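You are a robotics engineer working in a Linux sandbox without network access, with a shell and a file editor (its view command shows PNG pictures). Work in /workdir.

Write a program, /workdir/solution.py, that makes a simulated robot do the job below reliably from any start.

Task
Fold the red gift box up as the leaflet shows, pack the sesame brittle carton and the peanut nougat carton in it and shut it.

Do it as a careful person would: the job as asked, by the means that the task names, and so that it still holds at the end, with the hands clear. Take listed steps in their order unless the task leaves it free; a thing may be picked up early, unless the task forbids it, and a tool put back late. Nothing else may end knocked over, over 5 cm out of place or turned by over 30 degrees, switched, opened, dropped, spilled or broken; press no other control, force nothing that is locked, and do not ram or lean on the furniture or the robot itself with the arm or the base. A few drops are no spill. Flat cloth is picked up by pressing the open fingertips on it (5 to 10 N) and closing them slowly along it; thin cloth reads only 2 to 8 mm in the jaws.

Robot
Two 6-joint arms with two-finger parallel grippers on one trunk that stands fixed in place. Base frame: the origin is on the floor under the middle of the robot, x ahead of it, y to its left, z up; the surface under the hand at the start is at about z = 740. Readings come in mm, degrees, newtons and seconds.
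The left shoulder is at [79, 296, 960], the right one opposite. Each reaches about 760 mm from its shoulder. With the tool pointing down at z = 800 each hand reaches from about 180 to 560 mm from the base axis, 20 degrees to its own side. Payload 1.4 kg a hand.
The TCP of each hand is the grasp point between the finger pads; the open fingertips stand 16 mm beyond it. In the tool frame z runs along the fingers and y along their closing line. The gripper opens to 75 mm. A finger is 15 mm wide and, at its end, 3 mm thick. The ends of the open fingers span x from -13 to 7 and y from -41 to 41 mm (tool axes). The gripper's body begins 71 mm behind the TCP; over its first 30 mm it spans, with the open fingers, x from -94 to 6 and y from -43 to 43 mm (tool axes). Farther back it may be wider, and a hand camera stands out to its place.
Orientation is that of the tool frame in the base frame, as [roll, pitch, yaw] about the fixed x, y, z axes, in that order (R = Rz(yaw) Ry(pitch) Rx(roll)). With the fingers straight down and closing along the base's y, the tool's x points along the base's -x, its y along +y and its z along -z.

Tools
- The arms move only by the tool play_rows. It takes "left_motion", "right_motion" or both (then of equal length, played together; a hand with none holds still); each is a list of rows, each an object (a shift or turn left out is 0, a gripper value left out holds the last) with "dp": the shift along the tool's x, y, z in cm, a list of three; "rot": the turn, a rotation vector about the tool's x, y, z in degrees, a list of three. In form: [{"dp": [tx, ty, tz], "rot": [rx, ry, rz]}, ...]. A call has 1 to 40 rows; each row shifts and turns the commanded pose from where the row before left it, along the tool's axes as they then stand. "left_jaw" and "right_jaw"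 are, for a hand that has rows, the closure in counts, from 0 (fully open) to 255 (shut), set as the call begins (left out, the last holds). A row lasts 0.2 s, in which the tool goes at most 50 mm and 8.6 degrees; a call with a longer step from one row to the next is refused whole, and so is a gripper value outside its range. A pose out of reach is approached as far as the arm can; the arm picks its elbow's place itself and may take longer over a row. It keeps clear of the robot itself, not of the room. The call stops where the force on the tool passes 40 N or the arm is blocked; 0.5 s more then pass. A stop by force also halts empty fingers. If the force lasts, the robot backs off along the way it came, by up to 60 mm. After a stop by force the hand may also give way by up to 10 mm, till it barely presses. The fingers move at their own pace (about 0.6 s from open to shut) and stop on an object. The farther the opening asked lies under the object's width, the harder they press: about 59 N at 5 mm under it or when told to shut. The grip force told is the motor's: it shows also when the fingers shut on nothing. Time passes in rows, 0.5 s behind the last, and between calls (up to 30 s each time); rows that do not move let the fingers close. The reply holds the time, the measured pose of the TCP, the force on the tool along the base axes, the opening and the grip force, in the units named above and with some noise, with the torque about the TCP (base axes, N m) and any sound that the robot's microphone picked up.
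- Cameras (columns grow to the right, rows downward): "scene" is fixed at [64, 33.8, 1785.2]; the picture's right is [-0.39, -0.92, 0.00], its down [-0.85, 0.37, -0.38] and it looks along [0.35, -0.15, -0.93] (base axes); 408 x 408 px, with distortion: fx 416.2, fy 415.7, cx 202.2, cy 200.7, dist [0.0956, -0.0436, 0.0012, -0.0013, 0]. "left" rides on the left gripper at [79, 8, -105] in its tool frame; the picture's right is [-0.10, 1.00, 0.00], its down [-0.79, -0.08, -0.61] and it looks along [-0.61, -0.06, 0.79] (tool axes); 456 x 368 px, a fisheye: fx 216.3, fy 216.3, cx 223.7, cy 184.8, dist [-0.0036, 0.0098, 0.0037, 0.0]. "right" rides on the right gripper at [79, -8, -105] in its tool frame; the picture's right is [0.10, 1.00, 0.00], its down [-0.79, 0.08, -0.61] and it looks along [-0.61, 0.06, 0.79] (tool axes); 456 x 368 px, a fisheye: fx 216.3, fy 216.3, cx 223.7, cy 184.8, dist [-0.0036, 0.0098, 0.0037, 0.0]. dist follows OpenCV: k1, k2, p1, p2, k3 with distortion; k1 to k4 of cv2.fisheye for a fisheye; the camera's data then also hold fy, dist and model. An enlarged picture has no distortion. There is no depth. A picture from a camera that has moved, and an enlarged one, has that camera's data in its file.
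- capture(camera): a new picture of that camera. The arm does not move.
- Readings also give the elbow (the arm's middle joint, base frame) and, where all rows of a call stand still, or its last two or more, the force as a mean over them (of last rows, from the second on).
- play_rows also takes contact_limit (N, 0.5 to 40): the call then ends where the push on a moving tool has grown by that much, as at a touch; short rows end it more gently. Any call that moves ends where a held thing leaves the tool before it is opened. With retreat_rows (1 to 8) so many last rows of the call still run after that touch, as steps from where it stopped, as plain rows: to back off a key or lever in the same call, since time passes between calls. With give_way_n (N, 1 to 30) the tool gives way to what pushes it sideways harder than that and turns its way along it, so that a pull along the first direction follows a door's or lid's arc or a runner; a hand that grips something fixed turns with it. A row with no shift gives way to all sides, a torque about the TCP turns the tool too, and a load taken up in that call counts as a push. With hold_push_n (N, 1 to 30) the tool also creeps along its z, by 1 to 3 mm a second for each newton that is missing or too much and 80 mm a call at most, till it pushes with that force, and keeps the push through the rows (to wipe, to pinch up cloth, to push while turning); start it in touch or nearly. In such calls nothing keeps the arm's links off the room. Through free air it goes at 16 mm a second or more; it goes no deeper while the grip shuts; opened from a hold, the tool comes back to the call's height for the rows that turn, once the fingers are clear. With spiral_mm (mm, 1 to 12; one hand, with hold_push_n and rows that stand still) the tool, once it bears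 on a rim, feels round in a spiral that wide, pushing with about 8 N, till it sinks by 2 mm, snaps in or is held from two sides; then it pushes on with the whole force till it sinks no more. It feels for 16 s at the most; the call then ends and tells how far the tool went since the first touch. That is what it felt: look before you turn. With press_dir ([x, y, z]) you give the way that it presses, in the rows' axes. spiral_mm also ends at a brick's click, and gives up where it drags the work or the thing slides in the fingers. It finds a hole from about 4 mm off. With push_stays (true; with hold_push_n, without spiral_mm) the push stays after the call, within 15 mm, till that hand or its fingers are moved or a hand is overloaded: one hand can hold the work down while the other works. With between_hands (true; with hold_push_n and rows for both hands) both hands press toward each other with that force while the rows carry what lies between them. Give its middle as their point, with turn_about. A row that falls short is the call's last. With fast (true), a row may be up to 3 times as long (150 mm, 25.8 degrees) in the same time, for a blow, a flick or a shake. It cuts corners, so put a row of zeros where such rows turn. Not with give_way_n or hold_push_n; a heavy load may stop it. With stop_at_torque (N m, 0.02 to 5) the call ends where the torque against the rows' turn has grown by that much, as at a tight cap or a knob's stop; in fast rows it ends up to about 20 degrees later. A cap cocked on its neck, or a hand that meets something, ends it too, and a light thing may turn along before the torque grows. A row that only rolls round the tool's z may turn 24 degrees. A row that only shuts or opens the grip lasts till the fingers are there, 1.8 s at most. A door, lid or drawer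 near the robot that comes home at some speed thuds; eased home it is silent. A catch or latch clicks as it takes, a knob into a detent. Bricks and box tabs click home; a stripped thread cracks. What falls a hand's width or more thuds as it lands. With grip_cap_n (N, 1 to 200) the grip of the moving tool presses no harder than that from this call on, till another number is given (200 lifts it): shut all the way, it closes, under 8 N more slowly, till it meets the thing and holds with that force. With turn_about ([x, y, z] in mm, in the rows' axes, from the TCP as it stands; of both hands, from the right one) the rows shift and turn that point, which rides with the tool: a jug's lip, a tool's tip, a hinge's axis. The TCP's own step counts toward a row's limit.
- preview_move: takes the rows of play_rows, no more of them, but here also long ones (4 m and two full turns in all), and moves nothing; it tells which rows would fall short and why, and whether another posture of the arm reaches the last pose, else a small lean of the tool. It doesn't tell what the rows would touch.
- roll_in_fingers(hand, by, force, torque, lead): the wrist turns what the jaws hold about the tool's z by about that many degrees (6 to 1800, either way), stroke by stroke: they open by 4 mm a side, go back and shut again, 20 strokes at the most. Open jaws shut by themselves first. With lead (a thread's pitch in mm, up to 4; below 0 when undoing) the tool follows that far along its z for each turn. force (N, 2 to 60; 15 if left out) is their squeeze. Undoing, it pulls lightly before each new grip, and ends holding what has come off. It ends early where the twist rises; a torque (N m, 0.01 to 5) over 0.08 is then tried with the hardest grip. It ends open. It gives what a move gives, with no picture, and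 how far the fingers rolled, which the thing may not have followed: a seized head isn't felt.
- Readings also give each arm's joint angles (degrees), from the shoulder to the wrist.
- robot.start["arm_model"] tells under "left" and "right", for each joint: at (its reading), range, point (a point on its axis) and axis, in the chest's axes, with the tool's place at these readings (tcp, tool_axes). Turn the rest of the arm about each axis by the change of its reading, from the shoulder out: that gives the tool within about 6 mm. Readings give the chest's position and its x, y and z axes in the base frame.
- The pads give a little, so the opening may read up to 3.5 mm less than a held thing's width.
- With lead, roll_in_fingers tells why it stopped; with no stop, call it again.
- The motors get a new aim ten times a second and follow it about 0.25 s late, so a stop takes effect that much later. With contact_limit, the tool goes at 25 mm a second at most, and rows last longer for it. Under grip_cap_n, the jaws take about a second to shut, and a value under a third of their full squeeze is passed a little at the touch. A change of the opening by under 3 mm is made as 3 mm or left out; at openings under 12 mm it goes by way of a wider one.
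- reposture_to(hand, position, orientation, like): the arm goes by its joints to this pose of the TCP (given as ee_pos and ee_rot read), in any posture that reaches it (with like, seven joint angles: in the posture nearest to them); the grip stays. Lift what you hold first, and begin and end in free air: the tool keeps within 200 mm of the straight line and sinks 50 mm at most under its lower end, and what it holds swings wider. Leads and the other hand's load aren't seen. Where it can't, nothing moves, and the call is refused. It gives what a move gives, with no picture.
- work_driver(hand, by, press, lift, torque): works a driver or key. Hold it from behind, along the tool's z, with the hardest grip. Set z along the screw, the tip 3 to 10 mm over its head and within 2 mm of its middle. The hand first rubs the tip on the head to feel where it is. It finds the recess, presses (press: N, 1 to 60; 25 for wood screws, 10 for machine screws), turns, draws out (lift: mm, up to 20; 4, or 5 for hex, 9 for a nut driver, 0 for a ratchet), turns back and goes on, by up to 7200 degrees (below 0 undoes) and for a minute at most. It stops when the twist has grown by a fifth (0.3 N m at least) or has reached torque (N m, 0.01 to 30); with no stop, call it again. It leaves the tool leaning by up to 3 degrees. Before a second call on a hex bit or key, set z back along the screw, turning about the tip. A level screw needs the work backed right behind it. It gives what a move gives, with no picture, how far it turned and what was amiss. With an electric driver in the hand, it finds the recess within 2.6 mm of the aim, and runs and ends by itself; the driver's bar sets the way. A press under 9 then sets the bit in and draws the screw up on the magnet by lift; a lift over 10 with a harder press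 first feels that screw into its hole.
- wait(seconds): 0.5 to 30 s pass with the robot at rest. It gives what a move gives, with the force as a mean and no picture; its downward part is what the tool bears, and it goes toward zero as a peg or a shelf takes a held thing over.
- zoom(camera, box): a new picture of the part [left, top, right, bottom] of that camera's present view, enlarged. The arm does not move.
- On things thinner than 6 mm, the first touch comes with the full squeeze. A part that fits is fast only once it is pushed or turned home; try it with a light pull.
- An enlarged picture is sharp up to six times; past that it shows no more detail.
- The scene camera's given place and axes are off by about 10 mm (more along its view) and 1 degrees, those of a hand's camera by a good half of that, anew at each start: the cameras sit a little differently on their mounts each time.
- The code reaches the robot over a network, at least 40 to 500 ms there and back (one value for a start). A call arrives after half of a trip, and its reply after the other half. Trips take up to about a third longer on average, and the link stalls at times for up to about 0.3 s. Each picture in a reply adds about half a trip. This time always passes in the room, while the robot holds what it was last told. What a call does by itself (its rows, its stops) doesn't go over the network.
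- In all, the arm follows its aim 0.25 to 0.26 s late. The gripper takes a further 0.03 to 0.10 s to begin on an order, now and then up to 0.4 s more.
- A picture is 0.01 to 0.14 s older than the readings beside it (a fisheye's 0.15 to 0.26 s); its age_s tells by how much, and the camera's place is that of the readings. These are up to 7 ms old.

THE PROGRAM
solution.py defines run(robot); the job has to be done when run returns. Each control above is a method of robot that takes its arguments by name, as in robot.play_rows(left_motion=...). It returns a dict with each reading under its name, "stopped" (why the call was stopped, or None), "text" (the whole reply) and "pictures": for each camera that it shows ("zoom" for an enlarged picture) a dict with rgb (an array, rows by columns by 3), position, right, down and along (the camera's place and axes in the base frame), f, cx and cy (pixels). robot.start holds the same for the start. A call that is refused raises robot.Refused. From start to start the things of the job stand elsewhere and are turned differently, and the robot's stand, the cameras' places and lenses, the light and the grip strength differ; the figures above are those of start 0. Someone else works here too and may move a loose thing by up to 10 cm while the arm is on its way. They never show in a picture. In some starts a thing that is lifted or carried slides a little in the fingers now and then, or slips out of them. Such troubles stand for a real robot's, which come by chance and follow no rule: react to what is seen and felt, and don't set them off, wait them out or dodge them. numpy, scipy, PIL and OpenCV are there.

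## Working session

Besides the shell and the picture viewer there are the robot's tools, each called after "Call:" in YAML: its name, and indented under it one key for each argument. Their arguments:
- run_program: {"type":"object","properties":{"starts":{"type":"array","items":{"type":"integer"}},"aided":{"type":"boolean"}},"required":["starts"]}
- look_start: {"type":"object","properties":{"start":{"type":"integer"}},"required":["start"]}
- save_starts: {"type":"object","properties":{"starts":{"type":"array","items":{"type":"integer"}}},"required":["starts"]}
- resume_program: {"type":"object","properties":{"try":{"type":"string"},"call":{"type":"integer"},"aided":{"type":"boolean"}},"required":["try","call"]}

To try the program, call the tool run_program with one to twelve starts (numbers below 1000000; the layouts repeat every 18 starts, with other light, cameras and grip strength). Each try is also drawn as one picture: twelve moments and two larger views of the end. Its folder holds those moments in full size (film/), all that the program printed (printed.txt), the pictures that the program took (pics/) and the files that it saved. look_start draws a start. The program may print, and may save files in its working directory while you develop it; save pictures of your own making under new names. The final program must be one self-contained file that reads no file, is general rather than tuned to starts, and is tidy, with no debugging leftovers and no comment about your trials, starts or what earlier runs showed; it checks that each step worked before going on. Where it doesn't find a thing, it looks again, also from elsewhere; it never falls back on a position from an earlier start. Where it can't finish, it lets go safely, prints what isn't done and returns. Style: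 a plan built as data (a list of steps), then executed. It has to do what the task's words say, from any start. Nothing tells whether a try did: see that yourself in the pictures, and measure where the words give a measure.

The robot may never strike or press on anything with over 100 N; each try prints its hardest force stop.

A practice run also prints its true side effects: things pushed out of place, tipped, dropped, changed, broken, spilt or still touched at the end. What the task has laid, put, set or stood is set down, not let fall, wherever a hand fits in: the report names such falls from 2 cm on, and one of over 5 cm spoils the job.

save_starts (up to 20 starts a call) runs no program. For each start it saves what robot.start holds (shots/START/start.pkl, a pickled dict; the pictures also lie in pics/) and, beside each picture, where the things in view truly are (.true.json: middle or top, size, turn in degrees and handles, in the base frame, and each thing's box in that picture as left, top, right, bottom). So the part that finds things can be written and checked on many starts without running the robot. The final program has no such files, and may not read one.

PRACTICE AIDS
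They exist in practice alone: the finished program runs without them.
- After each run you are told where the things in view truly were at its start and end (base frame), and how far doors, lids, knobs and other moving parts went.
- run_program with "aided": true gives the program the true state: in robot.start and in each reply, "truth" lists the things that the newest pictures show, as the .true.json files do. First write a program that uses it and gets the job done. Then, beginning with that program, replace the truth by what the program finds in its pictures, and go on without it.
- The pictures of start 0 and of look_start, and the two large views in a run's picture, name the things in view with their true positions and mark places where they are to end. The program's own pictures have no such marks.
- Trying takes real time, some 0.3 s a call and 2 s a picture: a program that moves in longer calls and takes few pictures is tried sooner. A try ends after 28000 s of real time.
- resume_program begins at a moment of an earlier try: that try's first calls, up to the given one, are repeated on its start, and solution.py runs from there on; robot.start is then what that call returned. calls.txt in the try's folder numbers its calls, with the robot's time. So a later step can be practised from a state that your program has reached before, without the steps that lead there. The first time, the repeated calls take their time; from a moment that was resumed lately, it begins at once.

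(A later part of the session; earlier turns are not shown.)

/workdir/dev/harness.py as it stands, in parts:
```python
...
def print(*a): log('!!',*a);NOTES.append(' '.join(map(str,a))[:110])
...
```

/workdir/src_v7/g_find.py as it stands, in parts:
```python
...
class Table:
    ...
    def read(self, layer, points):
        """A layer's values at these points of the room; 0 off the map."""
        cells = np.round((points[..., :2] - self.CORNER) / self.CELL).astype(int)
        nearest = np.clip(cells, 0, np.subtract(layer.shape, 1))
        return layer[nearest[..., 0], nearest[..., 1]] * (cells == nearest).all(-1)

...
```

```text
truly, at the end (base frame, mm): red gift box middle [399.0, -2.0, 741.0], turned -92.0 degrees; red gift box left wall top middle [401.0, 74.0, 799.0], turned to 87.6 degrees (shut 90.0, open 0.0); red gift box right wall top middle [397.0, -78.0, 799.0], turned to 88.1 degrees (shut 90.0, open 0.0); red gift box left outer wall middle [401.0, 77.0, 770.0], turned to 89.5 degrees (shut 90.0, open 0.0); red gift box right lid wing middle [396.0, -72.0, 775.0], turned to 89.0 degrees (shut 90.0, open 0.0); red gift box right outer wall middle [397.0, -80.0, 770.0], turned to 89.5 degrees (shut 90.0, open 0.0); red gift box left inner wall middle [401.0, 71.0, 771.0], turned to 91.7 degrees (shut 90.0, open 0.0); red gift box right inner wall middle [397.0, -75.0, 771.0], turned to 91.2 degrees (shut 90.0, open 0.0); red gift box right back ear middle [426.0, -79.0, 768.0], turned to 89.5 degrees (shut 90.0, open 0.0); red gift box lid middle [399.0, -2.0, 797.0], turned to 90.9 degrees (shut 90.0, open 0.0); red gift box front wall middle [345.0, 0.0, 770.0], turned to 89.1 degrees (shut 90.0, open 0.0); red gift box back wall middle [452.0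, -3.0, 770.0], turned to 91.3 degrees (shut 90.0, open 0.0); green lead middle [422.0, 340.0, 742.0]; green round plug middle [542.0, 318.0, 746.0], turned -90.0 degrees; green flat plug middle [541.0, 362.0, 745.0], turned -90.0 degrees; purple lead middle [422.0, 450.0, 742.0]
truly, parts that move: red gift box tuck flap turns from 90 (shut) to 0 (open) degrees: -0 at the start, -0 to 134.5 on the way, 88.6 at the end; red gift box right inner wall turns from 90 (shut) to 0 (open) degrees: 0 at the start, 0 to 102 on the way, 91.2 at the end; red gift box right lid wing turns from 90 (shut) to 0 (open) degrees: 0 at the start, 0 to 107.4 on the way, 89 at the end; red gift box right wall top turns from 90 (shut) to 0 (open) degrees: 0 at the start, -1.1 to 103.1 on the way, 88.1 at the end; red gift box lid turns from 90 (shut) to 0 (open) degrees: -0 at the start, -57.6 to 90.9 on the way, 90.9 at the end; red gift box right front ear turns from 90 (shut) to 0 (open) degrees: -0 at the start, -6.8 to 162.4 on the way, 89.5 at the end; red gift box right outer wall turns from 90 (shut) to 0 (open) degrees: -0 at the start, -2.2 to 90.5 on the way, 89.5 at the end; red gift box right back ear turns from 90 (shut) to 0 (open) degrees: 0 at the start, -46.1 to 163.8 on the way, 89.5 at the end
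OK step 20 t=1522 real=1966 MOVED [-20. -55.  -0.] | fold the left back ear in: Setback('the box has moved') | again 9 | MOVED [-8. 88.  7.] | raise the left side wall: Setback('the right fingers missed the card') | again 12 | SLIP beside | pack the sesame brittle carton: Setback('slipped (injected)') | SHIFTED [ 73. -32. -20.] | again 15 | MOVED [ 72. -37.   0.] | again 20

start 4008: the program ran to its end; ended at 1380 s after 683 calls; force stops 0; side effects: peanut nougat carton was let fall 4 cm into its place; picture: runs/088_start4008/film.png
truly, at the start (base frame, mm): red gift box middle [405.0, -19.0, 741.0], turned -76.0 degrees; sesame brittle carton middle [329.0, 228.0, 749.0], turned -170.0 degrees; red gift box inside top [409.0, -18.0, 742.0], turned -76.0 degrees; peanut nougat carton middle [376.0, 350.0, 749.0], turned -132.0 degrees; price ticket middle [386.0, -440.0, 768.0], turned -90.0 degrees; ticket rest middle [385.0, -440.0, 749.0], turned -90.0 degrees; wheel housing middle [465.0, -540.0, 783.0], turned -96.0 degrees; catch cup middle [335.0, -549.0, 757.0], turned -82.0 degrees; red gift box left inner wall middle [364.0, 146.0, 741.0], turned to 0.0 degrees (shut 90.0, open 0.0); red gift box left wall top middle [372.0, 116.0, 741.0], turned to 0.0 degrees (shut 90.0, open 0.0); dispenser stand middle [433.0, -680.0, 790.0], turned -90.0 degrees; green lead middle [372.0, 440.0, 742.0]; red gift box left outer wall middle [379.0, 85.0, 741.0], turned to -0.0 degrees (shut 90.0, open 0.0); red gift box left front ear middle [303.0, 58.0, 741.0], turned to -0.0 degrees (shut 90.0, open 0.0); red gift box left back ear middle [460.0, 97.0, 741.0], turned to 0.0 degrees (shut 90.0, open 0.0); red gift box right inner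 wall middle [446.0, -184.0, 741.0], turned to 0.0 degrees (shut 90.0, open 0.0)
truly, at the end (base frame, mm): red gift box middle [354.0, -2.0, 741.0], turned -93.0 degrees; red gift box right wall top middle [351.0, -79.0, 799.0], turned to 87.6 degrees (shut 90.0, open 0.0); red gift box left wall top middle [357.0, 74.0, 799.0], turned to 88.3 degrees (shut 90.0, open 0.0); red gift box right lid wing middle [350.0, -73.0, 777.0], turned to 88.9 degrees (shut 90.0, open 0.0); red gift box right outer wall middle [350.0, -81.0, 770.0], turned to 89.5 degrees (shut 90.0, open 0.0); red gift box right inner wall middle [351.0, -76.0, 771.0], turned to 91.7 degrees (shut 90.0, open 0.0); red gift box left lid wing middle [356.0, 68.0, 777.0], turned to 88.9 degrees (shut 90.0, open 0.0); red gift box left outer wall middle [357.0, 76.0, 770.0], turned to 89.5 degrees (shut 90.0, open 0.0); red gift box left inner wall middle [357.0, 71.0, 771.0], turned to 91.1 degrees (shut 90.0, open 0.0); red gift box right back ear middle [380.0, -80.0, 768.0], turned to 89.5 degrees (shut 90.0, open 0.0); red gift box lid middle [354.0, -2.0, 798.0], turned to 89.4 degrees (shut 90.0, open 0.0); red gift box front wall middle [300.0, 0.0, 770.0], turned to 89.1 degrees (shut 90.0, open 0.0); red gift box back wall middle [407.0, -5.0, 770.0], turned to 91.3 degrees (shut 90.0, open 0.0); price ticket middle [386.0, -440.0, 768.0], turned -90.0 degrees; green lead middle [372.0, 440.0, 742.0]; ticket rest middle [385.0, -440.0, 749.0], turned -90.0 degrees
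truly, parts that move: red gift box left inner wall turns from 90 (shut) to 0 (open) degrees: 0 at the start, -0.3 to 104.2 on the way, 91.1 at the end; red gift box left wall top turns from 90 (shut) to 0 (open) degrees: 0 at the start, -0.5 to 103 on the way, 88.3 at the end; red gift box left outer wall turns from 90 (shut) to 0 (open) degrees: -0 at the start, -3.4 to 90.5 on the way, 89.5 at the end; red gift box left front ear turns from 90 (shut) to 0 (open) degrees: -0 at the start, -8.4 to 160.7 on the way, 89.5 at the end; red gift box left back ear turns from 90 (shut) to 0 (open) degrees: 0 at the start, -52.7 to 160.1 on the way, 89.5 at the end; red gift box right inner wall turns from 90 (shut) to 0 (open) degrees: 0 at the start, -0.9 to 101.7 on the way, 91.7 at the end; red gift box right front ear turns from 90 (shut) to 0 (open) degrees: -0 at the start, -8.4 to 160.8 on the way, 89.5 at the end; red gift box right wall top turns from 90 (shut) to 0 (open) degrees: 0 at the start, -0.4 to 103.3 on the way, 87.6 at the end
OK step 20 t=1379 real=1913 SHIFTED [-34. -72. -18.] | MOVED [65. 30. -7.] | lift a wing: Setback('the box has moved') | again 2 | MOVED [  9. -97.   5.] | raise the front wall: Setback('the box has moved') | again 6 | MOVED [ -6.  56. -14.] | the left hand was not set afresh (it found no way there; nothing moved) | the right hand was not set afresh (it found no way there; nothing moved) | roll the right inner wall in: Setba

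start 4009: the program ran to its end; ended at 1088 s after 610 calls; force stops 0; side effects: peanut nougat carton was let fall 4 cm into its place; picture: runs/088_start4009/film.png
truly, at the start (base frame, mm): red gift box middle [319.0, -81.0, 741.0], turned -74.0 degrees; sesame brittle carton middle [369.0, 101.0, 750.0], turned 148.0 degrees; red gift box inside top [323.0, -80.0, 742.0], turned -74.0 degrees; peanut nougat carton middle [555.0, 172.0, 749.0], turned 89.0 degrees; red gift box front wall middle [240.0, -104.0, 741.0], turned to -0.0 degrees (shut 90.0, open 0.0); red gift box back wall middle [398.0, -59.0, 741.0], turned to 0.0 degrees (shut 90.0, open 0.0); red gift box right outer wall middle [349.0, -185.0, 741.0], turned to -0.0 degrees (shut 90.0, open 0.0); red gift box right front ear middle [269.0, -199.0, 741.0], turned to -0.0 degrees (shut 90.0, open 0.0); red gift box right back ear middle [424.0, -155.0, 741.0], turned to 0.0 degrees (shut 90.0, open 0.0); red gift box left outer wall middle [289.0, 22.0, 741.0], turned to -0.0 degrees (shut 90.0, open 0.0); red gift box right wall top middle [357.0, -215.0, 741.0], turned to -0.0 degrees (shut 90.0, open 0.0); red gift box left inner wall middle [272.0, 81.0, 741.0], turned to -0.0 degrees (shut 90.0, open 0.0); red gift box left front ear middle [214.0, -8.0, 741.0], turned to -0.0 degrees (shut 90.0, open 0.0); red gift box left back ear middle [369.0, 36.0, 741.0], turned to 0.0 degrees (shut 90.0, open 0.0); red gift box left wall top middle [280.0, 52.0, 741.0], turned to -0.0 degrees (shut 90.0, open 0.0); green round plug middle [442.0, 318.0, 746.0], turned -90.0 degrees
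truly, at the end (base frame, mm): red gift box middle [370.0, 2.0, 741.0], turned -91.0 degrees; sesame brittle carton middle [394.0, 3.0, 751.0], turned 90.0 degrees; red gift box inside top [374.0, 2.0, 742.0], turned -91.0 degrees; peanut nougat carton middle [344.0, 45.0, 793.0], turned 103.0 degrees; red gift box left wall top middle [372.0, 78.0, 799.0], turned to 88.6 degrees (shut 90.0, open 0.0); red gift box right wall top middle [369.0, -74.0, 799.0], turned to 88.0 degrees (shut 90.0, open 0.0); red gift box right lid wing middle [437.0, -90.0, 851.0], turned to 17.6 degrees (shut 90.0, open 0.0); red gift box left lid wing middle [446.0, 92.0, 849.0], turned to 0.1 degrees (shut 90.0, open 0.0); red gift box left outer wall middle [372.0, 80.0, 770.0], turned to 89.6 degrees (shut 90.0, open 0.0); red gift box right outer wall middle [369.0, -77.0, 770.0], turned to 89.6 degrees (shut 90.0, open 0.0); red gift box left inner wall middle [372.0, 76.0, 771.0], turned to 91.5 degrees (shut 90.0, open 0.0); red gift box right inner wall middle [369.0, -72.0, 771.0], turned to 92.3 degrees (shut 90.0, open 0.0); red gift box right back ear middle [399.0, -75.0, 769.0], turned to 89.5 degrees (shut 90.0, open 0.0); red gift box lid middle [444.0, 0.0, 848.0], turned to -21.3 degrees (shut 90.0, open 0.0); red gift box front wall middle [317.0, 3.0, 770.0], turned to 90.0 degrees (shut 90.0, open 0.0); red gift box tuck flap middle [474.0, 0.0, 920.0], turned to 0.3 degrees (shut 90.0, open 0.0)
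truly, parts that move: red gift box front wall turns from 90 (shut) to 0 (open) degrees: -0 at the start, -0 to 144.1 on the way, 90 at the end; red gift box back wall turns from 90 (shut) to 0 (open) degrees: 0 at the start, -0.1 to 91.6 on the way, 89.2 at the end; red gift box right outer wall turns from 90 (shut) to 0 (open) degrees: -0 at the start, -2 to 90.5 on the way, 89.6 at the end; red gift box right front ear turns from 90 (shut) to 0 (open) degrees: -0 at the start, -6.6 to 160.5 on the way, 89.5 at the end; red gift box right back ear turns from 90 (shut) to 0 (open) degrees: 0 at the start, -46.8 to 166.6 on the way, 89.5 at the end; red gift box left outer wall turns from 90 (shut) to 0 (open) degrees: -0 at the start, -2.3 to 90.5 on the way, 89.6 at the end; red gift box right wall top turns from 90 (shut) to 0 (open) degrees: -0 at the start, -0.3 to 103.3 on the way, 88 at the end; red gift box left inner wall turns from 90 (shut) to 0 (open) degrees: -0 at the start, -0 to 104.2 on the way, 91.5 at the end
FAILED step 16 t=1087 real=1478 SHIFTED [ 78. -17.  -4.] | MOVED [ 25. -71.  -8.] | SLIP rim | pack the peanut nougat carton: Setback('slipped (injected)') | pack the peanut nougat carton: Setback('there is no room for the peanut nougat carton') | pack the peanut nougat carton: Setback('there is no room for the peanut nougat carton') | pack the peanut nougat carton: Setback('there is no room for the peanut nougat carton') | pack

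start 4010: the program ran to its end; ended at 1252 s after 683 calls; force stops 0; side effects: gift brittle was dropped, not set down; sesame brittle carton was let fall 6 cm into its place; picture: runs/088_start4010/film.png
truly, at the start (base frame, mm): red gift box middle [423.0, 9.0, 741.0], turned -83.0 degrees; sesame brittle carton middle [407.0, 272.0, 749.0], turned 161.0 degrees; red gift box inside top [427.0, 9.0, 742.0], turned -83.0 degrees; peanut nougat carton middle [515.0, 231.0, 749.0], turned -90.0 degrees; red gift box left inner wall middle [403.0, 177.0, 741.0], turned to 0.0 degrees (shut 90.0, open 0.0); red gift box left wall top middle [406.0, 147.0, 741.0], turned to 0.0 degrees (shut 90.0, open 0.0); price ticket middle [436.0, -440.0, 768.0], turned -90.0 degrees; red gift box left outer wall middle [410.0, 116.0, 741.0], turned to -0.0 degrees (shut 90.0, open 0.0); red gift box left front ear middle [331.0, 98.0, 741.0], turned to -0.0 degrees (shut 90.0, open 0.0); ticket rest middle [435.0, -440.0, 749.0], turned -90.0 degrees; catch cup middle [385.0, -549.0, 757.0], turned -82.0 degrees; red gift box left back ear middle [491.0, 117.0, 741.0], turned to 0.0 degrees (shut 90.0, open 0.0); green lead middle [422.0, 440.0, 742.0]; green round plug middle [542.0, 418.0, 746.0], turned -90.0 degrees; wheel housing middle [515.0, -540.0, 783.0], turned -96.0 degrees; red gift box left lid wing middle [576.0, 120.0, 741.0], turned to 0.0 degrees (shut 90.0, open 0.0)
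truly, at the end (base frame, mm): red gift box middle [359.0, -11.0, 741.0], turned -88.0 degrees; red gift box left wall top middle [357.0, 65.0, 799.0], turned to 88.1 degrees (shut 90.0, open 0.0); red gift box right wall top middle [361.0, -87.0, 799.0], turned to 88.8 degrees (shut 90.0, open 0.0); red gift box right front ear middle [331.0, -88.0, 769.0], turned to 89.5 degrees (shut 90.0, open 0.0); red gift box left outer wall middle [357.0, 67.0, 770.0], turned to 89.5 degrees (shut 90.0, open 0.0); red gift box right outer wall middle [361.0, -90.0, 770.0], turned to 89.5 degrees (shut 90.0, open 0.0); red gift box left inner wall middle [357.0, 62.0, 771.0], turned to 91.2 degrees (shut 90.0, open 0.0); red gift box right inner wall middle [361.0, -85.0, 771.0], turned to 90.5 degrees (shut 90.0, open 0.0); red gift box right back ear middle [391.0, -86.0, 768.0], turned to 89.5 degrees (shut 90.0, open 0.0); red gift box lid middle [359.0, -11.0, 797.0], turned to 90.9 degrees (shut 90.0, open 0.0); red gift box front wall middle [305.0, -13.0, 770.0], turned to 89.1 degrees (shut 90.0, open 0.0); red gift box back wall middle [412.0, -10.0, 770.0], turned to 91.3 degrees (shut 90.0, open 0.0); ticket rest middle [435.0, -440.0, 749.0], turned -90.0 degrees; green lead middle [422.0, 440.0, 742.0]; green round plug middle [542.0, 418.0, 746.0], turned -90.0 degrees; catch cup middle [385.0, -549.0, 757.0], turned -82.0 degrees
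truly, parts that move: red gift box left inner wall turns from 90 (shut) to 0 (open) degrees: 0 at the start, -0.1 to 104.3 on the way, 91.2 at the end; red gift box left wall top turns from 90 (shut) to 0 (open) degrees: 0 at the start, -0.5 to 103.6 on the way, 88.1 at the end; red gift box left outer wall turns from 90 (shut) to 0 (open) degrees: -0 at the start, -0.1 to 90.5 on the way, 89.5 at the end; red gift box left front ear turns from 90 (shut) to 0 (open) degrees: -0 at the start, -10.4 to 160.6 on the way, 89.5 at the end; red gift box left back ear turns from 90 (shut) to 0 (open) degrees: 0 at the start, -48.8 to 157.4 on the way, 89.5 at the end; red gift box left lid wing turns from 90 (shut) to 0 (open) degrees: 0 at the start, -0.6 to 107.5 on the way, 89 at the end; red gift box right front ear turns from 90 (shut) to 0 (open) degrees: -0 at the start, -10.4 to 161.8 on the way, 89.5 at the end; red gift box right inner wall turns from 90 (shut) to 0 (open) degrees: 0 at the start, -0.1 to 103.6 on the way, 90.5 at the end
OK step 20 t=1252 real=1787 MOVED [ 47. -39.   6.] | pack the sesame brittle carton: Setback('the box has moved') | again 15 | SHIFTED [-24.  76.  -5.] | SLIP over | pack the sesame brittle carton: Setback('slipped (injected)') | again 15 | MOVED [ 55. -54.   6.] | pack the peanut nougat carton: Setback('the box has moved') | again 16 | pack the peanut nougat carton: Setback('the peanut nougat carton is not where it was') |

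start 4011: the program ran to its end; ended at 1298 s after 674 calls; force stops 0; side effects: none; picture: runs/088_start4011/film.png
truly, at the start (base frame, mm): red gift box middle [343.0, -192.0, 741.0], turned -88.0 degrees; sesame brittle carton middle [295.0, 74.0, 749.0], turned -57.0 degrees; red gift box inside top [347.0, -192.0, 742.0], turned -88.0 degrees; peanut nougat carton middle [427.0, 17.0, 749.0], turned 129.0 degrees; red gift box left inner wall middle [336.0, -23.0, 741.0], turned to 0.0 degrees (shut 90.0, open 0.0); red gift box left wall top middle [338.0, -54.0, 741.0], turned to 0.0 degrees (shut 90.0, open 0.0); red gift box left front ear middle [258.0, -96.0, 741.0], turned to -0.0 degrees (shut 90.0, open 0.0); red gift box left outer wall middle [339.0, -85.0, 741.0], turned to -0.0 degrees (shut 90.0, open 0.0); green lead middle [322.0, 240.0, 742.0]; red gift box right outer wall middle [347.0, -300.0, 741.0], turned to -0.0 degrees (shut 90.0, open 0.0); red gift box left back ear middle [420.0, -90.0, 741.0], turned to 0.0 degrees (shut 90.0, open 0.0); red gift box right front ear middle [266.0, -295.0, 741.0], turned to -0.0 degrees (shut 90.0, open 0.0); red gift box right wall top middle [348.0, -331.0, 741.0], turned to 0.0 degrees (shut 90.0, open 0.0); red gift box right inner wall middle [350.0, -362.0, 741.0], turned to 0.0 degrees (shut 90.0, open 0.0); red gift box front wall middle [261.0, -195.0, 741.0], turned to 0.0 degrees (shut 90.0, open 0.0); red gift box right back ear middle [428.0, -288.0, 741.0], turned to 0.0 degrees (shut 90.0, open 0.0)
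truly, at the end (base frame, mm): red gift box middle [374.0, -82.0, 741.0], turned -87.0 degrees; red gift box right wall top middle [379.0, -158.0, 799.0], turned to 88.0 degrees (shut 90.0, open 0.0); red gift box right lid wing middle [377.0, -152.0, 776.0], turned to 88.9 degrees (shut 90.0, open 0.0); red gift box lid middle [374.0, -82.0, 798.0], turned to 89.9 degrees (shut 90.0, open 0.0); red gift box right outer wall middle [379.0, -160.0, 770.0], turned to 89.5 degrees (shut 90.0, open 0.0); red gift box front wall middle [320.0, -85.0, 770.0], turned to 89.1 degrees (shut 90.0, open 0.0); green lead middle [322.0, 240.0, 742.0]; red gift box back wall middle [427.0, -79.0, 770.0], turned to 91.3 degrees (shut 90.0, open 0.0); red gift box left wall top middle [370.0, -6.0, 799.0], turned to 88.0 degrees (shut 90.0, open 0.0); red gift box left inner wall middle [370.0, -9.0, 771.0], turned to 91.5 degrees (shut 90.0, open 0.0); green round plug middle [442.0, 218.0, 746.0], turned -90.0 degrees; red gift box left outer wall middle [370.0, -4.0, 770.0], turned to 89.5 degrees (shut 90.0, open 0.0); green flat plug middle [441.0, 262.0, 745.0], turned -90.0 degrees; purple lead middle [322.0, 350.0, 742.0]; gift box leaflet middle [729.0, -316.0, 873.0], turned -93.0 degrees
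truly, parts that move: red gift box left inner wall turns from 90 (shut) to 0 (open) degrees: 0 at the start, -0.2 to 112 on the way, 91.5 at the end; red gift box left wall top turns from 90 (shut) to 0 (open) degrees: 0 at the start, -0.5 to 100.4 on the way, 88 at the end; red gift box left front ear turns from 90 (shut) to 0 (open) degrees: -0 at the start, -9.1 to 161.2 on the way, 89.5 at the end; red gift box left outer wall turns from 90 (shut) to 0 (open) degrees: -0 at the start, -2.2 to 90.5 on the way, 89.5 at the end; red gift box right outer wall turns from 90 (shut) to 0 (open) degrees: -0 at the start, -2.6 to 90.5 on the way, 89.5 at the end; red gift box left back ear turns from 90 (shut) to 0 (open) degrees: 0 at the start, -28.3 to 160.9 on the way, 89.5 at the end; red gift box right front ear turns from 90 (shut) to 0 (open) degrees: -0 at the start, -9.1 to 160 on the way, 89.5 at the end; red gift box right wall top turns from 90 (shut) to 0 (open) degrees: 0 at the start, -0.5 to 102.9 on the way, 88 at the end
OK step 20 t=1298 real=1745 SLIP lift | learn how the arms stand: Setback('slipped (injected)') | again 3 | SHIFTED [ 75. -28.   7.] | MOVED [ 18. -66.  14.] | fold the tuck: Setback('the left fingers missed the card') | again 18 | MOVED [ -4. -79.  14.]
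```

```bash
cd /workdir; for s in 4003 4010 4008 4009; do echo "== $s"; awk '/STEP 15 /,/STEP 17 /' runs/088_start$s/log.txt | grep "carton \|!!\|set_down\|STEP" | cut -c1-190 | head -34; done; awk '/STEP 20 /,/END/' runs/088_start4003/log.txt | tail -8 | cut -c1-170
```

```text
== 4003
 526  906 STEP 15 pack the sesame brittle carton
 537  922 !! MOVED [48. 53.  1.]
 541  930   carton take:1388<take:2154 sesame 1 (array([ 384.2,  297.3, -179.3]), np.float64(18.0)) ([381.0, 305.0, 749.0], 2.0, 0)
 543  932   carton take:1388<take:2154 sesame 1 (array([ 384.8,  297.5, -179.3]), np.float64(18.0)) ([381.0, 305.0, 749.0], 2.0, 0)
 549  945 !! pack the sesame brittle carton: Setback('the box has moved')
 560  964   carton find_carton:1303<check_cartons:1317 sesame 0 None ([380.0, 305.0, 749.0], 2.0, 0)
 570  975   carton find_carton:1303<check_cartons:1317 sesame 4 (array([ 382.7,  296.9, -178.5]), np.float64(18.0)) ([380.0, 305.0, 749.0], 2.0, 0)
 583  994 !! again pack the sesame brittle carton
 587 1003   carton take:1388<take:2154 sesame 1 (array([ 383.8,  297.7, -179.3]), np.float64(18.0)) ([380.0, 305.0, 749.0], 2.0, 0)
 589 1005   carton take:1388<take:2154 sesame 1 (array([ 384.7,  297.6, -179.4]), np.float64(18.0)) ([380.0, 305.0, 749.0], 2.0, 0)
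 598 1027 !! SLIP over
 598 1027 !! pack the sesame brittle carton: Setback('slipped (injected)')
 607 1037   carton find_carton:1303<check_cartons:1317 sesame 0 None ([363.0, 3.0, 751.0], -89.0, 0)
 617 1048   carton find_carton:1303<check_cartons:1317 sesame 4 (array([364.3,  -6.2,  90.2]), np.float64(18.0)) ([363.0, 3.0, 751.0], -89.0, 0)
 617 1048 !! again pack the sesame brittle carton
 622 1053 STEP 16 pack the peanut nougat carton
 633 1070 !! MOVED [  8. -78. -11.]
 637 1079   carton take:1388<take:2154 peanut 1 (array([532.3, 205. , 150.4]), np.float64(18.0)) ([530.0, 214.0, 749.0], -29.0, 0)
 639 1081   carton take:1388<take:2154 peanut 1 (array([532.2, 205.7, 151.6]), np.float64(18.0)) ([530.0, 214.0, 749.0], -29.0, 0)
 645 1093 !! pack the peanut nougat carton: Setback('the box has moved')
 656 1111   carton find_carton:1303<check_cartons:1317 peanut 0 None ([527.0, 214.0, 749.0], -28.0, 0)
 666 1122   carton find_carton:1303<check_cartons:1317 peanut 4 (array([529. , 205.9, 152.5]), np.float64(18.0)) ([527.0, 214.0, 749.0], -28.0, 0)
 679 1142 !! again pack the peanut nougat carton
 683 1151   carton take:1388<take:2154 peanut 1 (array([529.1, 205.1, 150.3]), np.float64(18.0)) ([527.0, 214.0, 749.0], -28.0, 0)
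 685 1153   carton take:1388<take:2154 peanut 1 (array([530.6, 203.8, 151.2]), np.float64(18.0)) ([527.0, 214.0, 749.0], -28.0, 0)
 695 1176   mv set_down:1422<pack:1878  l[  0 -23  12] d[ 2  0 11] F[0 0 7] o48.2  
 696 1178   mv set_down:1423<pack:1878  l[  0  -5 103] d[ 0 -1 -2] F[ 0  2 -1] o48.2  
 697 1180   mv set_down:1424<pack:1878  l[  0  -5 103] d[ 0 -1 -2] F[ 0  0 -2] o75.0  
 698 1180   carton find_carton:1303<set_down:1425 peanut 1 (array([334.8, -13.2,  90.3]), np.float64(18.0)) ([337.0, 5.0, 762.0], -88.0, 44)
 703 1185 STEP 17 fold the wings
== 4010
 407  762 STEP 15 pack the sesame brittle carton
 418  780 !! MOVED [ 47. -39.   6.]
 422  788   carton take:1388<take:2154 sesame 1 (array([410.9, 272.1, 161.7]), np.float64(18.0)) ([407.0, 272.0, 749.0], 161.0, 0)
 424  790   carton take:1388<take:2154 sesame 1 (array([412.1, 272.3, 161.7]), np.float64(18.0)) ([407.0, 272.0, 749.0], 161.0, 0)
 430  802 !! pack the sesame brittle carton: Setback('the box has moved')
 441  820   carton find_carton:1303<check_cartons:1317 sesame 0 None ([406.0, 272.0, 749.0], 162.0, 0)
 451  831   carton find_carton:1303<check_cartons:1317 sesame 4 (array([409.6, 271.5, 161.5]), np.float64(18.0)) ([406.0, 272.0, 749.0], 162.0, 0)
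 464  851 !! again pack the sesame brittle carton
 464  851 !! SHIFTED [-24.  76.  -5.]
 468  861   carton take:1388<take:2154 sesame 1 (array([408.8, 271.3, 160.8]), np.float64(18.0)) ([406.0, 272.0, 749.0], 162.0, 0)
 470  863   carton take:1388<take:2154 sesame 1 (array([409. , 272.5, 162.2]), np.float64(18.0)) ([406.0, 272.0, 749.0], 162.0, 0)
 472  865   carton take:1388<take:2154 sesame 1 (array([410.7, 272.2, 162. ]), np.float64(18.0)) ([406.0, 272.0, 749.0], 162.0, 0)
 481  886 !! SLIP over
 481  886 !! pack the sesame brittle carton: Setback('slipped (injected)')
 490  897   carton find_carton:1303<check_cartons:1317 sesame 0 None ([356.0, 0.0, 751.0], 90.0, 0)
 500  908   carton find_carton:1303<check_cartons:1317 sesame 4 (array([362.1,  -0.6,  90.5]), np.float64(18.0)) ([356.0, 0.0, 751.0], 90.0, 0)
 500  908 !! again pack the sesame brittle carton
 505  914 STEP 16 pack the peanut nougat carton
 516  931 !! MOVED [ 55. -54.   6.]
 520  940   carton take:1388<take:2154 peanut 1 (array([541.2, 239.3, 150.2]), np.float64(18.0)) ([543.0, 235.0, 749.0], -30.0, 0)
 522  942   carton take:1388<take:2154 peanut 1 (array([546.8, 234.8, 149.9]), np.float64(18.0)) ([543.0, 235.0, 749.0], -30.0, 0)
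 528  955 !! pack the peanut nougat carton: Setback('the box has moved')
 539  973   carton find_carton:1303<check_cartons:1317 peanut 0 None ([541.0, 233.0, 749.0], -30.0, 0)
 549  984   carton find_carton:1303<check_cartons:1317 peanut 4 (array([543.5, 233.9, 150. ]), np.float64(18.0)) ([541.0, 233.0, 749.0], -30.0, 0)
 562 1004 !! again pack the peanut nougat carton
 566 1014   carton take:1388<take:2154 peanut 1 (array([542.1, 234.6, 150.1]), np.float64(18.0)) ([541.0, 233.0, 749.0], -30.0, 0)
 568 1016   carton take:1388<take:2154 peanut 1 (array([543.5, 233.6, 149.9]), np.float64(18.0)) ([541.0, 233.0, 749.0], -30.0, 0)
 578 1038   mv set_down:1422<pack:1878  l[  0 -23  12] d[ 1 -2 11] F[-2  0  7] o48.2  
 579 1040   mv set_down:1423<pack:1878  l[  0  -5 103] d[-1 -3 -2] F[ 1  1 -1] o48.2  
 580 1042   mv set_down:1424<pack:1878  l[  0  -5 103] d[ 0 -3  0] F[ 1  1 -1] o75.0  
 581 1042   carton find_carton:1303<set_down:1425 peanut 1 (array([302.4, -20.6,  89.7]), np.float64(18.0)) ([316.0, -8.0, 762.0], -90.0, 90)
 595 1062   carton take:1388<take:2154 peanut 1 None ([316.0, -8.0, 762.0], -90.0, 90)
 595 1062 !! pack the peanut nougat carton: Setback('the peanut nougat carton is not where it was')
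 603 1072   carton find_carton:1303<check_cartons:1317 peanut 0 None ([316.0, -8.0, 762.0], -90.0, 90)
== 4008
 539 1064 STEP 15 pack the sesame brittle carton
 543 1074   carton take:1388<take:2154 sesame 1 (array([462.6, 278.1, 119.8]), np.float64(18.0)) ([465.0, 280.0, 749.0], 120.0, 0)
 545 1077   carton take:1388<take:2154 sesame 1 (array([464.1, 276.6, 119.5]), np.float64(18.0)) ([465.0, 280.0, 749.0], 120.0, 0)
 555 1098   mv set_down:1422<pack:1878  l[ 0 27 15] d[-1 -3 -3] F[ 0 -1  1] o48.1  
 556 1101   mv set_down:1423<pack:1878  l[  0  -5 103] d[0 0 1] F[-1 -3  0] o48.1  
 557 1103   mv set_down:1424<pack:1878  l[  0  -5 103] d[-1  0 -1] F[-2 -3  0] o74.9  
 558 1103   carton find_carton:1303<set_down:1425 sesame 1 (array([385.8,  -2.8,  90.2]), np.float64(18.0)) ([387.0, 7.0, 751.0], 90.0, 0)
 563 1109 STEP 16 pack the peanut nougat carton
 567 1121   carton take:1388<take:2154 peanut 1 (array([374.6, 348.3,  47.4]), np.float64(18.0)) ([376.0, 350.0, 749.0], -132.0, 0)
 569 1124   carton take:1388<take:2154 peanut 1 (array([375.5, 348.9,  47.5]), np.float64(18.0)) ([376.0, 350.0, 749.0], -132.0, 0)
 578 1151 !! SLIP rim
 578 1151 !! pack the peanut nougat carton: Setback('slipped (injected)')
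 587 1163   carton find_carton:1303<check_cartons:1317 peanut 0 None ([350.0, 44.0, 793.0], 92.0, 27)
 597 1176   carton find_carton:1303<check_cartons:1317 peanut 4 (array([370. ,  24. ,  98.4]), np.float64(18.0)) ([350.0, 44.0, 793.0], 92.0, 27)
 597 1176 !! again pack the peanut nougat carton
 602 1183 STEP 17 fold the wings
== 4009
 472  888 STEP 15 pack the sesame brittle carton
 476  898   carton take:1388<take:2154 sesame 1 (array([ 269.9, -336.8,  150.9]), np.float64(18.0)) ([279.0, -335.0, 749.0], -30.0, 0)
 478  900   carton take:1388<take:2154 sesame 1 (array([ 271.3, -336. ,  150.2]), np.float64(18.0)) ([279.0, -335.0, 749.0], -30.0, 0)
 488  923   mv set_down:1422<pack:1878  r[ 0 27 15] d[ 1 -2 -2] F[-1  1  1] o48.3  
 489  926   mv set_down:1423<pack:1878  r[  0  -5 103] d[ 1  0 -1] F[ 1 -2  0] o48.3  
 490  927   mv set_down:1424<pack:1878  r[  0  -5 103] d[ 1  0 -1] F[ 2 -2  0] o75.1  
 491  927   carton find_carton:1303<set_down:1425 sesame 1 (array([382.8,   4.2,  91. ]), np.float64(18.0)) ([394.0, 3.0, 751.0], 90.0, 0)
 496  933 STEP 16 pack the peanut nougat carton
 500  943   carton take:1388<take:2154 peanut 1 (array([525.6, 208.9, 150.4]), np.float64(18.0)) ([535.0, 207.0, 749.0], 150.0, 0)
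 502  945   carton take:1388<take:2154 peanut 1 (array([525.9, 208.7, 150.4]), np.float64(18.0)) ([535.0, 207.0, 749.0], 150.0, 0)
 511  967 !! SLIP rim
 511  967 !! pack the peanut nougat carton: Setback('slipped (injected)')
 520  978   carton find_carton:1303<check_cartons:1317 peanut 0 None ([344.0, 45.0, 793.0], 103.0, 35)
 530  989   carton find_carton:1303<check_cartons:1317 peanut 4 (array([348.4,  40.8,  90.2]), np.float64(18.0)) ([344.0, 45.0, 793.0], 103.0, 35)
 530  989 !! pack the peanut nougat carton: Setback('there is no room for the peanut nougat carton')
 535  996   carton check_cartons:1314<clear:1471 peanut 2 (array([363.5, -43.8, 167.8]), np.float64(18.0)) ([344.0, 45.0, 793.0], 103.0, 35)
 535  996   carton find_carton:1303<check_cartons:1317 peanut 0 None ([344.0, 45.0, 793.0], 103.0, 35)
 545 1007   carton find_carton:1303<check_cartons:1317 peanut 4 (array([348.4,  40. ,  89. ]), np.float64(18.0)) ([344.0, 45.0, 793.0], 103.0, 35)
 545 1007 !! pack the peanut nougat carton: Setback('there is no room for the peanut nougat carton')
 550 1014   carton check_cartons:1314<clear:1471 peanut 2 (array([364.4, -44.7, 165.9]), np.float64(18.0)) ([344.0, 45.0, 793.0], 103.0, 35)
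 550 1014   carton find_carton:1303<check_cartons:1317 peanut 0 None ([344.0, 45.0, 793.0], 103.0, 35)
 560 1026   carton find_carton:1303<check_cartons:1317 peanut 4 (array([347.7,  43.6,  88.4]), np.float64(18.0)) ([344.0, 45.0, 793.0], 103.0, 35)
 560 1026 !! pack the peanut nougat carton: Setback('there is no room for the peanut nougat carton')
 565 1032   carton check_cartons:1314<clear:1471 peanut 2 (array([366. , -42.6, 168.5]), np.float64(18.0)) ([344.0, 45.0, 793.0], 103.0, 35)
 565 1032   carton find_carton:1303<check_cartons:1317 peanut 0 None ([344.0, 45.0, 793.0], 103.0, 35)
 575 1043   carton find_carton:1303<check_cartons:1317 peanut 4 (array([348.3,  43.2,  92.2]), np.float64(18.0)) ([344.0, 45.0, 793.0], 103.0, 35)
 575 1043 !! pack the peanut nougat carton: Setback('there is no room for the peanut nougat carton')
 580 1050   carton check_cartons:1314<clear:1471 peanut 2 (array([362. , -38.9, 174.5]), np.float64(18.0)) ([344.0, 45.0, 793.0], 103.0, 35)
 580 1050   carton find_carton:1303<check_cartons:1317 peanut 0 None ([344.0, 45.0, 793.0], 103.0, 35)
 590 1062   carton find_carton:1303<check_cartons:1317 peanut 4 (array([348.3,  43.9,  89.2]), np.float64(18.0)) ([344.0, 45.0, 793.0], 103.0, 35)
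 590 1062 !! pack the peanut nougat carton: Setback('there is no room for the peanut nougat carton')
 595 1069   carton check_cartons:1314<clear:1471 peanut 2 (array([364.5, -43.3, 172.8]), np.float64(18.0)) ([344.0, 45.0, 793.0], 103.0, 35)
 595 1069   carton find_carton:1303<check_cartons:1317 peanut 0 None ([344.0, 45.0, 793.0], 103.0, 35)
 605 1080   carton find_carton:1303<check_cartons:1317 peanut 4 (array([347.5,  43.8,  89. ]), np.float64(18.0)) ([344.0, 45.0, 793.0], 103.0, 35)
 759 1332   mv grip:1936<shut_lid:1946  r[ 21 -27  76] d[ 1  0 -1] F[-2  1  0] o33.9  
 760 1333   mv shut_lid:1948  r[ 21 -27  76] d[ 2 -2 -2] F[0 0 0] o42.0  
 761 1336   mv shut_lid:1949  r[ 11 -34  87] d[ 4 -1 -3] F[ 3 -4  1] o41.7  
 762 1339   mv shut_lid:1950  r[ 11 -39  61] d[3 0 1] F[0 1 4] o42.0  
 763 1340   mv shut_lid:1951  r[ 11 -39 111] d[0 0 0] F[ 0 -1 -1] o41.7  
 764 1343   mv watch:1238  l[-150  -40  150] d[0 0 2] F[0 2 0] o74.5 r[150 -40 150] d[ 0 -2  1] F[-1  3  0] o74.8  
 768 1345   look  lr 0.86 [361.2  -3.5 272.7] (363 2 -87) 
 768 1345 END True 20
```

View /workdir/runs/088_start4009/film.png

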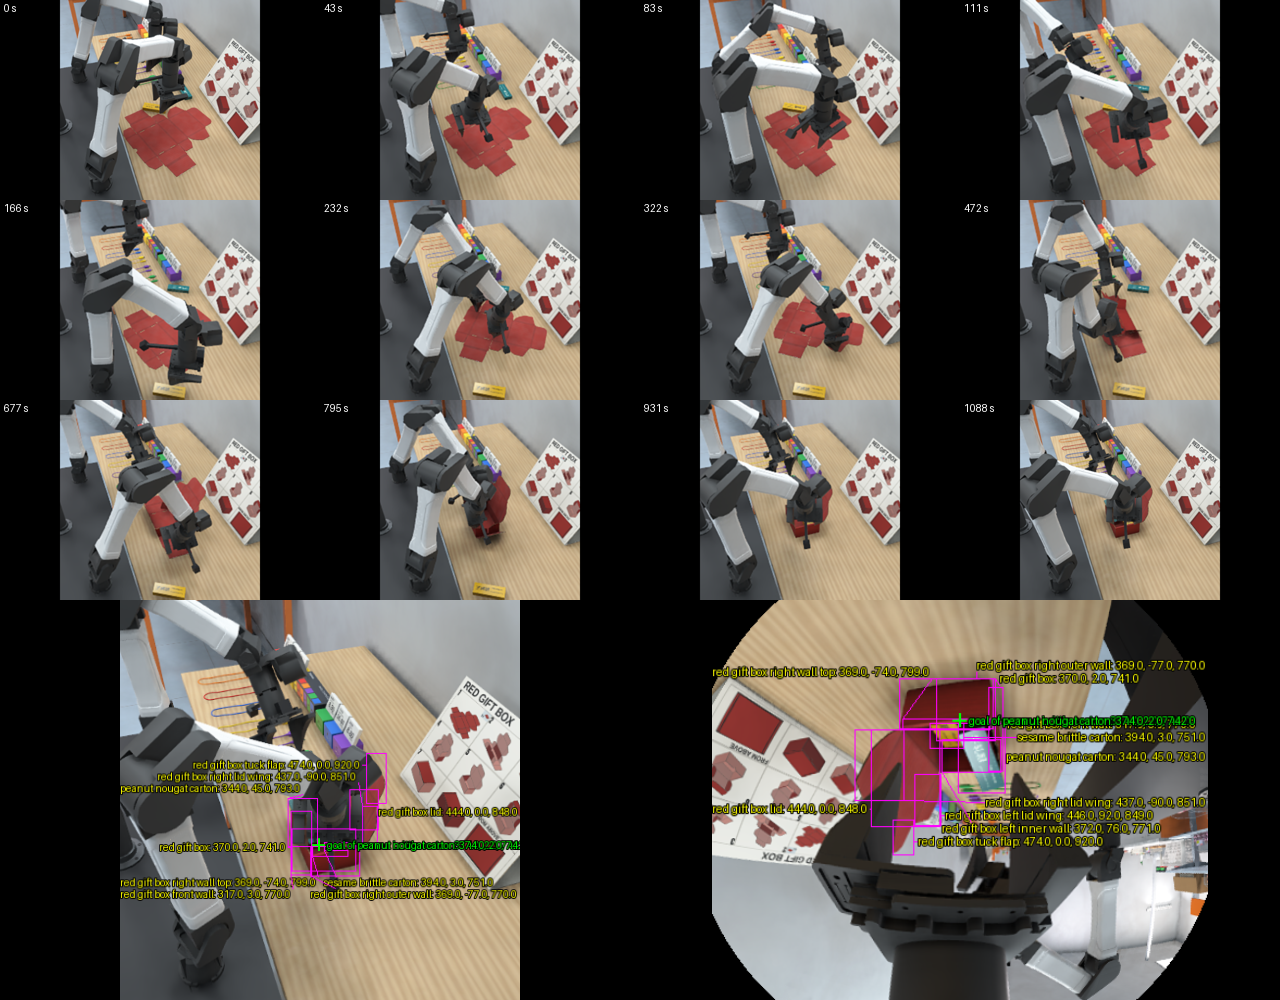

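```bash
cd /workdir && python3 - <<'E'
import glob,re,numpy as np
R=[]
for f in sorted(glob.glob('runs/08[4-7]*/log.txt')):
    L=open(f).read().split('\n');box=None;step=0
    for l in L:
        m=re.search(r'STEP (\d+)',l)
        if m: step=int(m.group(1))
        m=re.search(r' look .*\[([^\]]*)\]',l)
        if m: box=np.array(m.group(1).split(),float)
        m=re.search(r'carton find_carton:\d+<set_down:\d+ (\w+) \d+ \(array\(\[([^\]]*)\]',l)
        if m and step in(15,16):
            p=np.array(m.group(2).split(','),float);a=np.radians(box[2]);d=p[:2]-box[:2]
            R.append((step,d@[np.cos(a),np.sin(a)],d@[-np.sin(a),np.cos(a)]))
R=np.array(R)
for s in(15,16):
    r=R[R[:,0]==s];print(s,len(r),'x',np.percentile(r[:,1],[0,10,50,90,100]).round(),'y',np.percentile(r[:,2],[0,10,50,90,100]).round())
E
grep -h "parts that move" -r runs/08[4-7]*/*.txt | head -1 | cut -c1-100; ls runs/087_start3000; grep '!!' runs/088_start4008/log.txt | cut -c1-200; awk '/STEP 11 /,/STEP 12 /' runs/088_start4006/log.txt | cut -c1-200 | tail -52 | head -44
```

```text
15 35 x [-6. -4.  6. 16. 26.] y [21. 22. 24. 25. 26.]
16 35 x [-8. -4.  5.  7. 12.] y [-31. -30. -28. -26. -23.]
calls.txt
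ck_01.pkl
ck_02.pkl
ck_03.pkl
ck_04.pkl
ck_05.pkl
ck_06.pkl
ck_07.pkl
ck_08.pkl
ck_09.pkl
ck_10.pkl
ck_11.pkl
ck_12.pkl
ck_13.pkl
ck_14.pkl
ck_15.pkl
ck_16.pkl
ck_17.pkl
ck_18.pkl
ck_19.pkl
ck_20.pkl
ck_21.pkl
film
film.png
log.txt
looks.pkl
map.png
pics
printed.txt
solution.py
  50   80 !! SHIFTED [-34. -72. -18.]
 147  255 !! MOVED [65. 30. -7.]
 151  266 !! lift a wing: Setback('the box has moved')
 171  299 !! again lift a wing
 266  509 !! MOVED [  9. -97.   5.]
 269  515 !! raise the front wall: Setback('the box has moved')
 289  546 !! again raise the front wall
 473  955 !! MOVED [ -6.  56. -14.]
 487  978 !! the left hand was not set afresh (it found no way there; nothing moved)
 487  978 !! the right hand was not set afresh (it found no way there; nothing moved)
 487  978 !! roll the right inner wall in: Setback('a move fell short (out of reach)')
 488  979 !! the left hand was not set afresh (it found no way there; nothing moved)
 489  981 !! while letting go: a move fell short (out of reach)
 512 1016 !! again roll the right inner wall in
 578 1151 !! SLIP rim
 578 1151 !! pack the peanut nougat carton: Setback('slipped (injected)')
 597 1176 !! again pack the peanut nougat carton
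 348  650   mv withdraw:1335  l[-73 -54  79] d[-2  0 -1] F[ 1 -1 -2] o0.0 g42  
 349  651   mv withdraw:1336  l[-73 -54 160] d[-3  1  1] F[ 0 -2 -2] o0.0 g42  
 350  653   mv watch:1238<find_box:1283  l[-150  -40  150] d[ 0 -2  1] F[1 2 0] o74.8 r[150 -40 150] d[0 0 0] F[ 1  1 -1] o75.1  
 354  655   look find_box:1286 lr 0.97 [347.7  -0.6 263.4] (344 0 -96) front=70 back=73 lid=-20 lfe=85/83 lbe=87/82 rfe=85/84 rw=21/22
 355  658   mv drag:1562<arrange:1526  l[-173  -16   48] d[ 0 -2 -3] F[1 0 1] o0.0 g42 r[174 -17  48] d[ 2 -1 -3] F[1 0 2] o0.0 g38  
 357  658   look drag:1564<arrange:1526 lr 0.97 [348.8  -0.4 263.4] (344 0 -96) front=69 back=73 lid=-21 lfe=85/83 lbe=87/82* rfe=85/84 rw=21/22
 358  660   mv drag:1567<arrange:1526  l[-173  -16   12] d[ 0 -2 -2] F[-1  1  3] o0.0 g42 r[174 -18  12] d[ 2  0 -1] F[0 0 2] o0.0 g39  
 359  662   mv drag:1568<arrange:1526  l[-173  -16    3] d[-1 -2  2] F[ 0 -1  9] o0.0 g42 r[174 -18   3] d[ 2 -1  2] F[ 1 -1 11] o0.0 g39  
 360  664   mv drag:1569<arrange:1526  l[-173  -17    3] d[-1 -1  2] F[ 0 -1  9] o0.0 g42 r[171  23   3] d[  3 -24   2] F[ 0 -2  9] o0.0 g39  
 361  666   mv drag:1570<arrange:1526  l[-173  -17  103] d[-1 -1  1] F[ 0  0 -2] o0.0 g42 r[171  23 103] d[-3 -2  0] F[ 0  0 -2] o0.0 g39  
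 362  668   mv watch:1238<arrange:1528  l[-150  -40  150] d[-2  0  1] F[0 1 1] o74.5 r[150 -40 150] d[2 0 3] F[0 1 0] o74.8  
 366  669   look arrange:1529 lr 0.95 [354.9   0.9 265.4] (350 0 -94) front=70 back=73 lid=-21 lfe=84/83 lbe=86/82 rfe=85/84 rw=21/22
 366  669 !! again raise the right side wall
 367  672   mv pinch_front_wall:1587<raise_side_wall:1776  l[-46 -67 100] d[ 0 -2 -1] F[-1 -2  0] o39.7  
 368  674   mv pinch_front_wall:1588<raise_side_wall:1776  l[-46 -67  37] d[ 1 -1  1] F[0 0 2] o39.7  
 369  676   mv pinch:1577<pinch_front_wall:1589  l[-46 -54  37] d[ 2 -2  2] F[ 0 -2  1] o1.7 g54  
 370  676   look raise_side_wall:1777 r 0.93 [348.3   0.  265.3] (345 -1 -95) back=74/77 lid=-20 lfe=84/83 lbe=87/82* rfe=85/83 rw=22/22
 371  680   mv raise_side_wall:1778  l[-51 -54  42] d[-1  0  0] F[ 1  2 -1] o1.7 g54 r[212 -18  14] d[10  0 41] F[ 1 -1  2] o0.0 g42  ["right hand out of reach, approached as far as the arm can: row 1
 373  682 !! raise the right side wall: Setback('a move fell short (out of reach)')
 374  683   mv withdraw:1334  l[-52 -53  43] d[0 0 0] F[ 1  2 -1] o37.7  
 375  685   mv withdraw:1335  l[-84 -53  82] d[0 1 1] F[ 1  1 -3] o37.7  
 376  686   mv withdraw:1336  l[-84 -53 160] d[0 0 1] F[ 1  0 -2] o37.7  
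 377  687   mv withdraw:1334  r[222 -19  55] d[1 0 0] F[ 1 -1  1] o0.0 g41  ["right hand out of reach, approached as far as the arm can: row 1 (row 1: the arm would meet the robot's body; short by 4.0
 379  689 !! while letting go: a move fell short (out of reach)
 380  691   mv withdraw:1335  r[258 -32  87] d[-1  1  1] F[-2 -1 -2] o0.0 g41  
 381  692   mv withdraw:1336  r[258 -32 160] d[-3  3  2] F[ 0  0 -2] o0.0 g42  
 382  696   mv watch:1238<find_box:1283  l[-150  -40  150] d[-1 -1  1] F[0 2 0] o74.5 r[150 -40 150] d[ 1 -3 -3] F[ 0 -1 -1] o74.8  
 386  698   look find_box:1286 lr 0.93 [347.8   2.2 265.9] (344 3 -94) back=76 lid=-21 lfe=84/83 lbe=86/81 rfe=85/83 rw=22/22
 387  702   mv drag:1562<arrange:1526  l[-173  -16   48] d[-1 -1 -1] F[ 1 -1  2] o0.0 g42 r[173 -16  48] d[ 0 -1  0] F[ 0 -1  1] o0.0 g40  
 389  702   look drag:1564<arrange:1526 lr 0.95 [349.4   1.9 266. ] (344 3 -94) front=86 back=76 lid=-21 lfe=84/83 lbe=86/81 rfe=86/83 rw=22/22
 390  704   mv drag:1567<arrange:1526  l[-173  -17   12] d[-1 -3 -2] F[-1  0  2] o0.0 g42 r[173 -18  12] d[ 0 -3  0] F[1 0 2] o0.0 g39  
 391  706   mv drag:1568<arrange:1526  l[-173  -17    3] d[-2 -3  2] F[ 1 -1  9] o0.0 g42 r[173 -18   3] d[ 0 -2  2] F[ 1 -1 10] o0.0 g39  
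 392  708   mv drag:1569<arrange:1526  l[-171  -10    3] d[-3 -3  1] F[-1 -1  8] o0.0 g42 r[175  15   3] d[  0 -16   2] F[ 2 -1  9] o0.0 g39  
 393  709   mv drag:1570<arrange:1526  l[-171  -10  103] d[-1  0 -2] F[-1  0 -1] o0.0 g42 r[175  15 103] d[-4 -1  1] F[ 0  0 -1] o0.0 g40  
 394  711   mv watch:1238<arrange:1528  l[-150  -40  150] d[1 0 2] F[0 2 1] o75.1 r[150 -40 150] d[ 1 -1  1] F[-1  2  0] o74.5  
 398  713   look arrange:1529 lr 0.94 [359.3   2.3 267.5] (355 2 -92) front=86 back=76 lid=-21 lfe=84/83 lbe=86/81 rfe=85/83 rw=21/22
 398  713 !! again raise the right side wall
 399  716   mv pinch_front_wall:1587<raise_side_wall:1776  l[-46 -56 100] d[-2 -3 -2] F[-3 -3  0] o40.0  
 400  717   mv pinch_front_wall:1588<raise_side_wall:1776  l[-46 -56  37] d[-1 -3  1] F[-1  0  1] o40.0  
 401  719   mv pinch:1577<pinch_front_wall:1589  l[-46 -54  37] d[ 0 -3  0] F[-1 -2  0] o1.7 g54  
 402  719   look raise_side_wall:1777 r 0.97 [353.1  -0.4 266.7] (349 0 -93) back=77/78 lid=-21 lfe=84/83 lbe=85/81 rfe=86/83 rw=21/22
 403  724   mv raise_side_wall:1778  l[-51 -54  42] d[0 2 0] F[ 1  2 -2] o1.7 g54 r[212 -18  14] d[ 0 -4 -2] F[1 0 2] o0.0 g41  
 404  725   mv raise_side_wall:1779  r[182 -18  14] d[ 0 -2 -2] F[ 1  1 -2] o0.0 g42  
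 405  727   mv raise_side_wall:1780  l[-46 -54  37] d[0 1 0] F[-3 -3  0] o1.7 g54 r[174 -18  32] d[ 1 -2 -1] F[ 2  1 -1] o0.0 g41  
```

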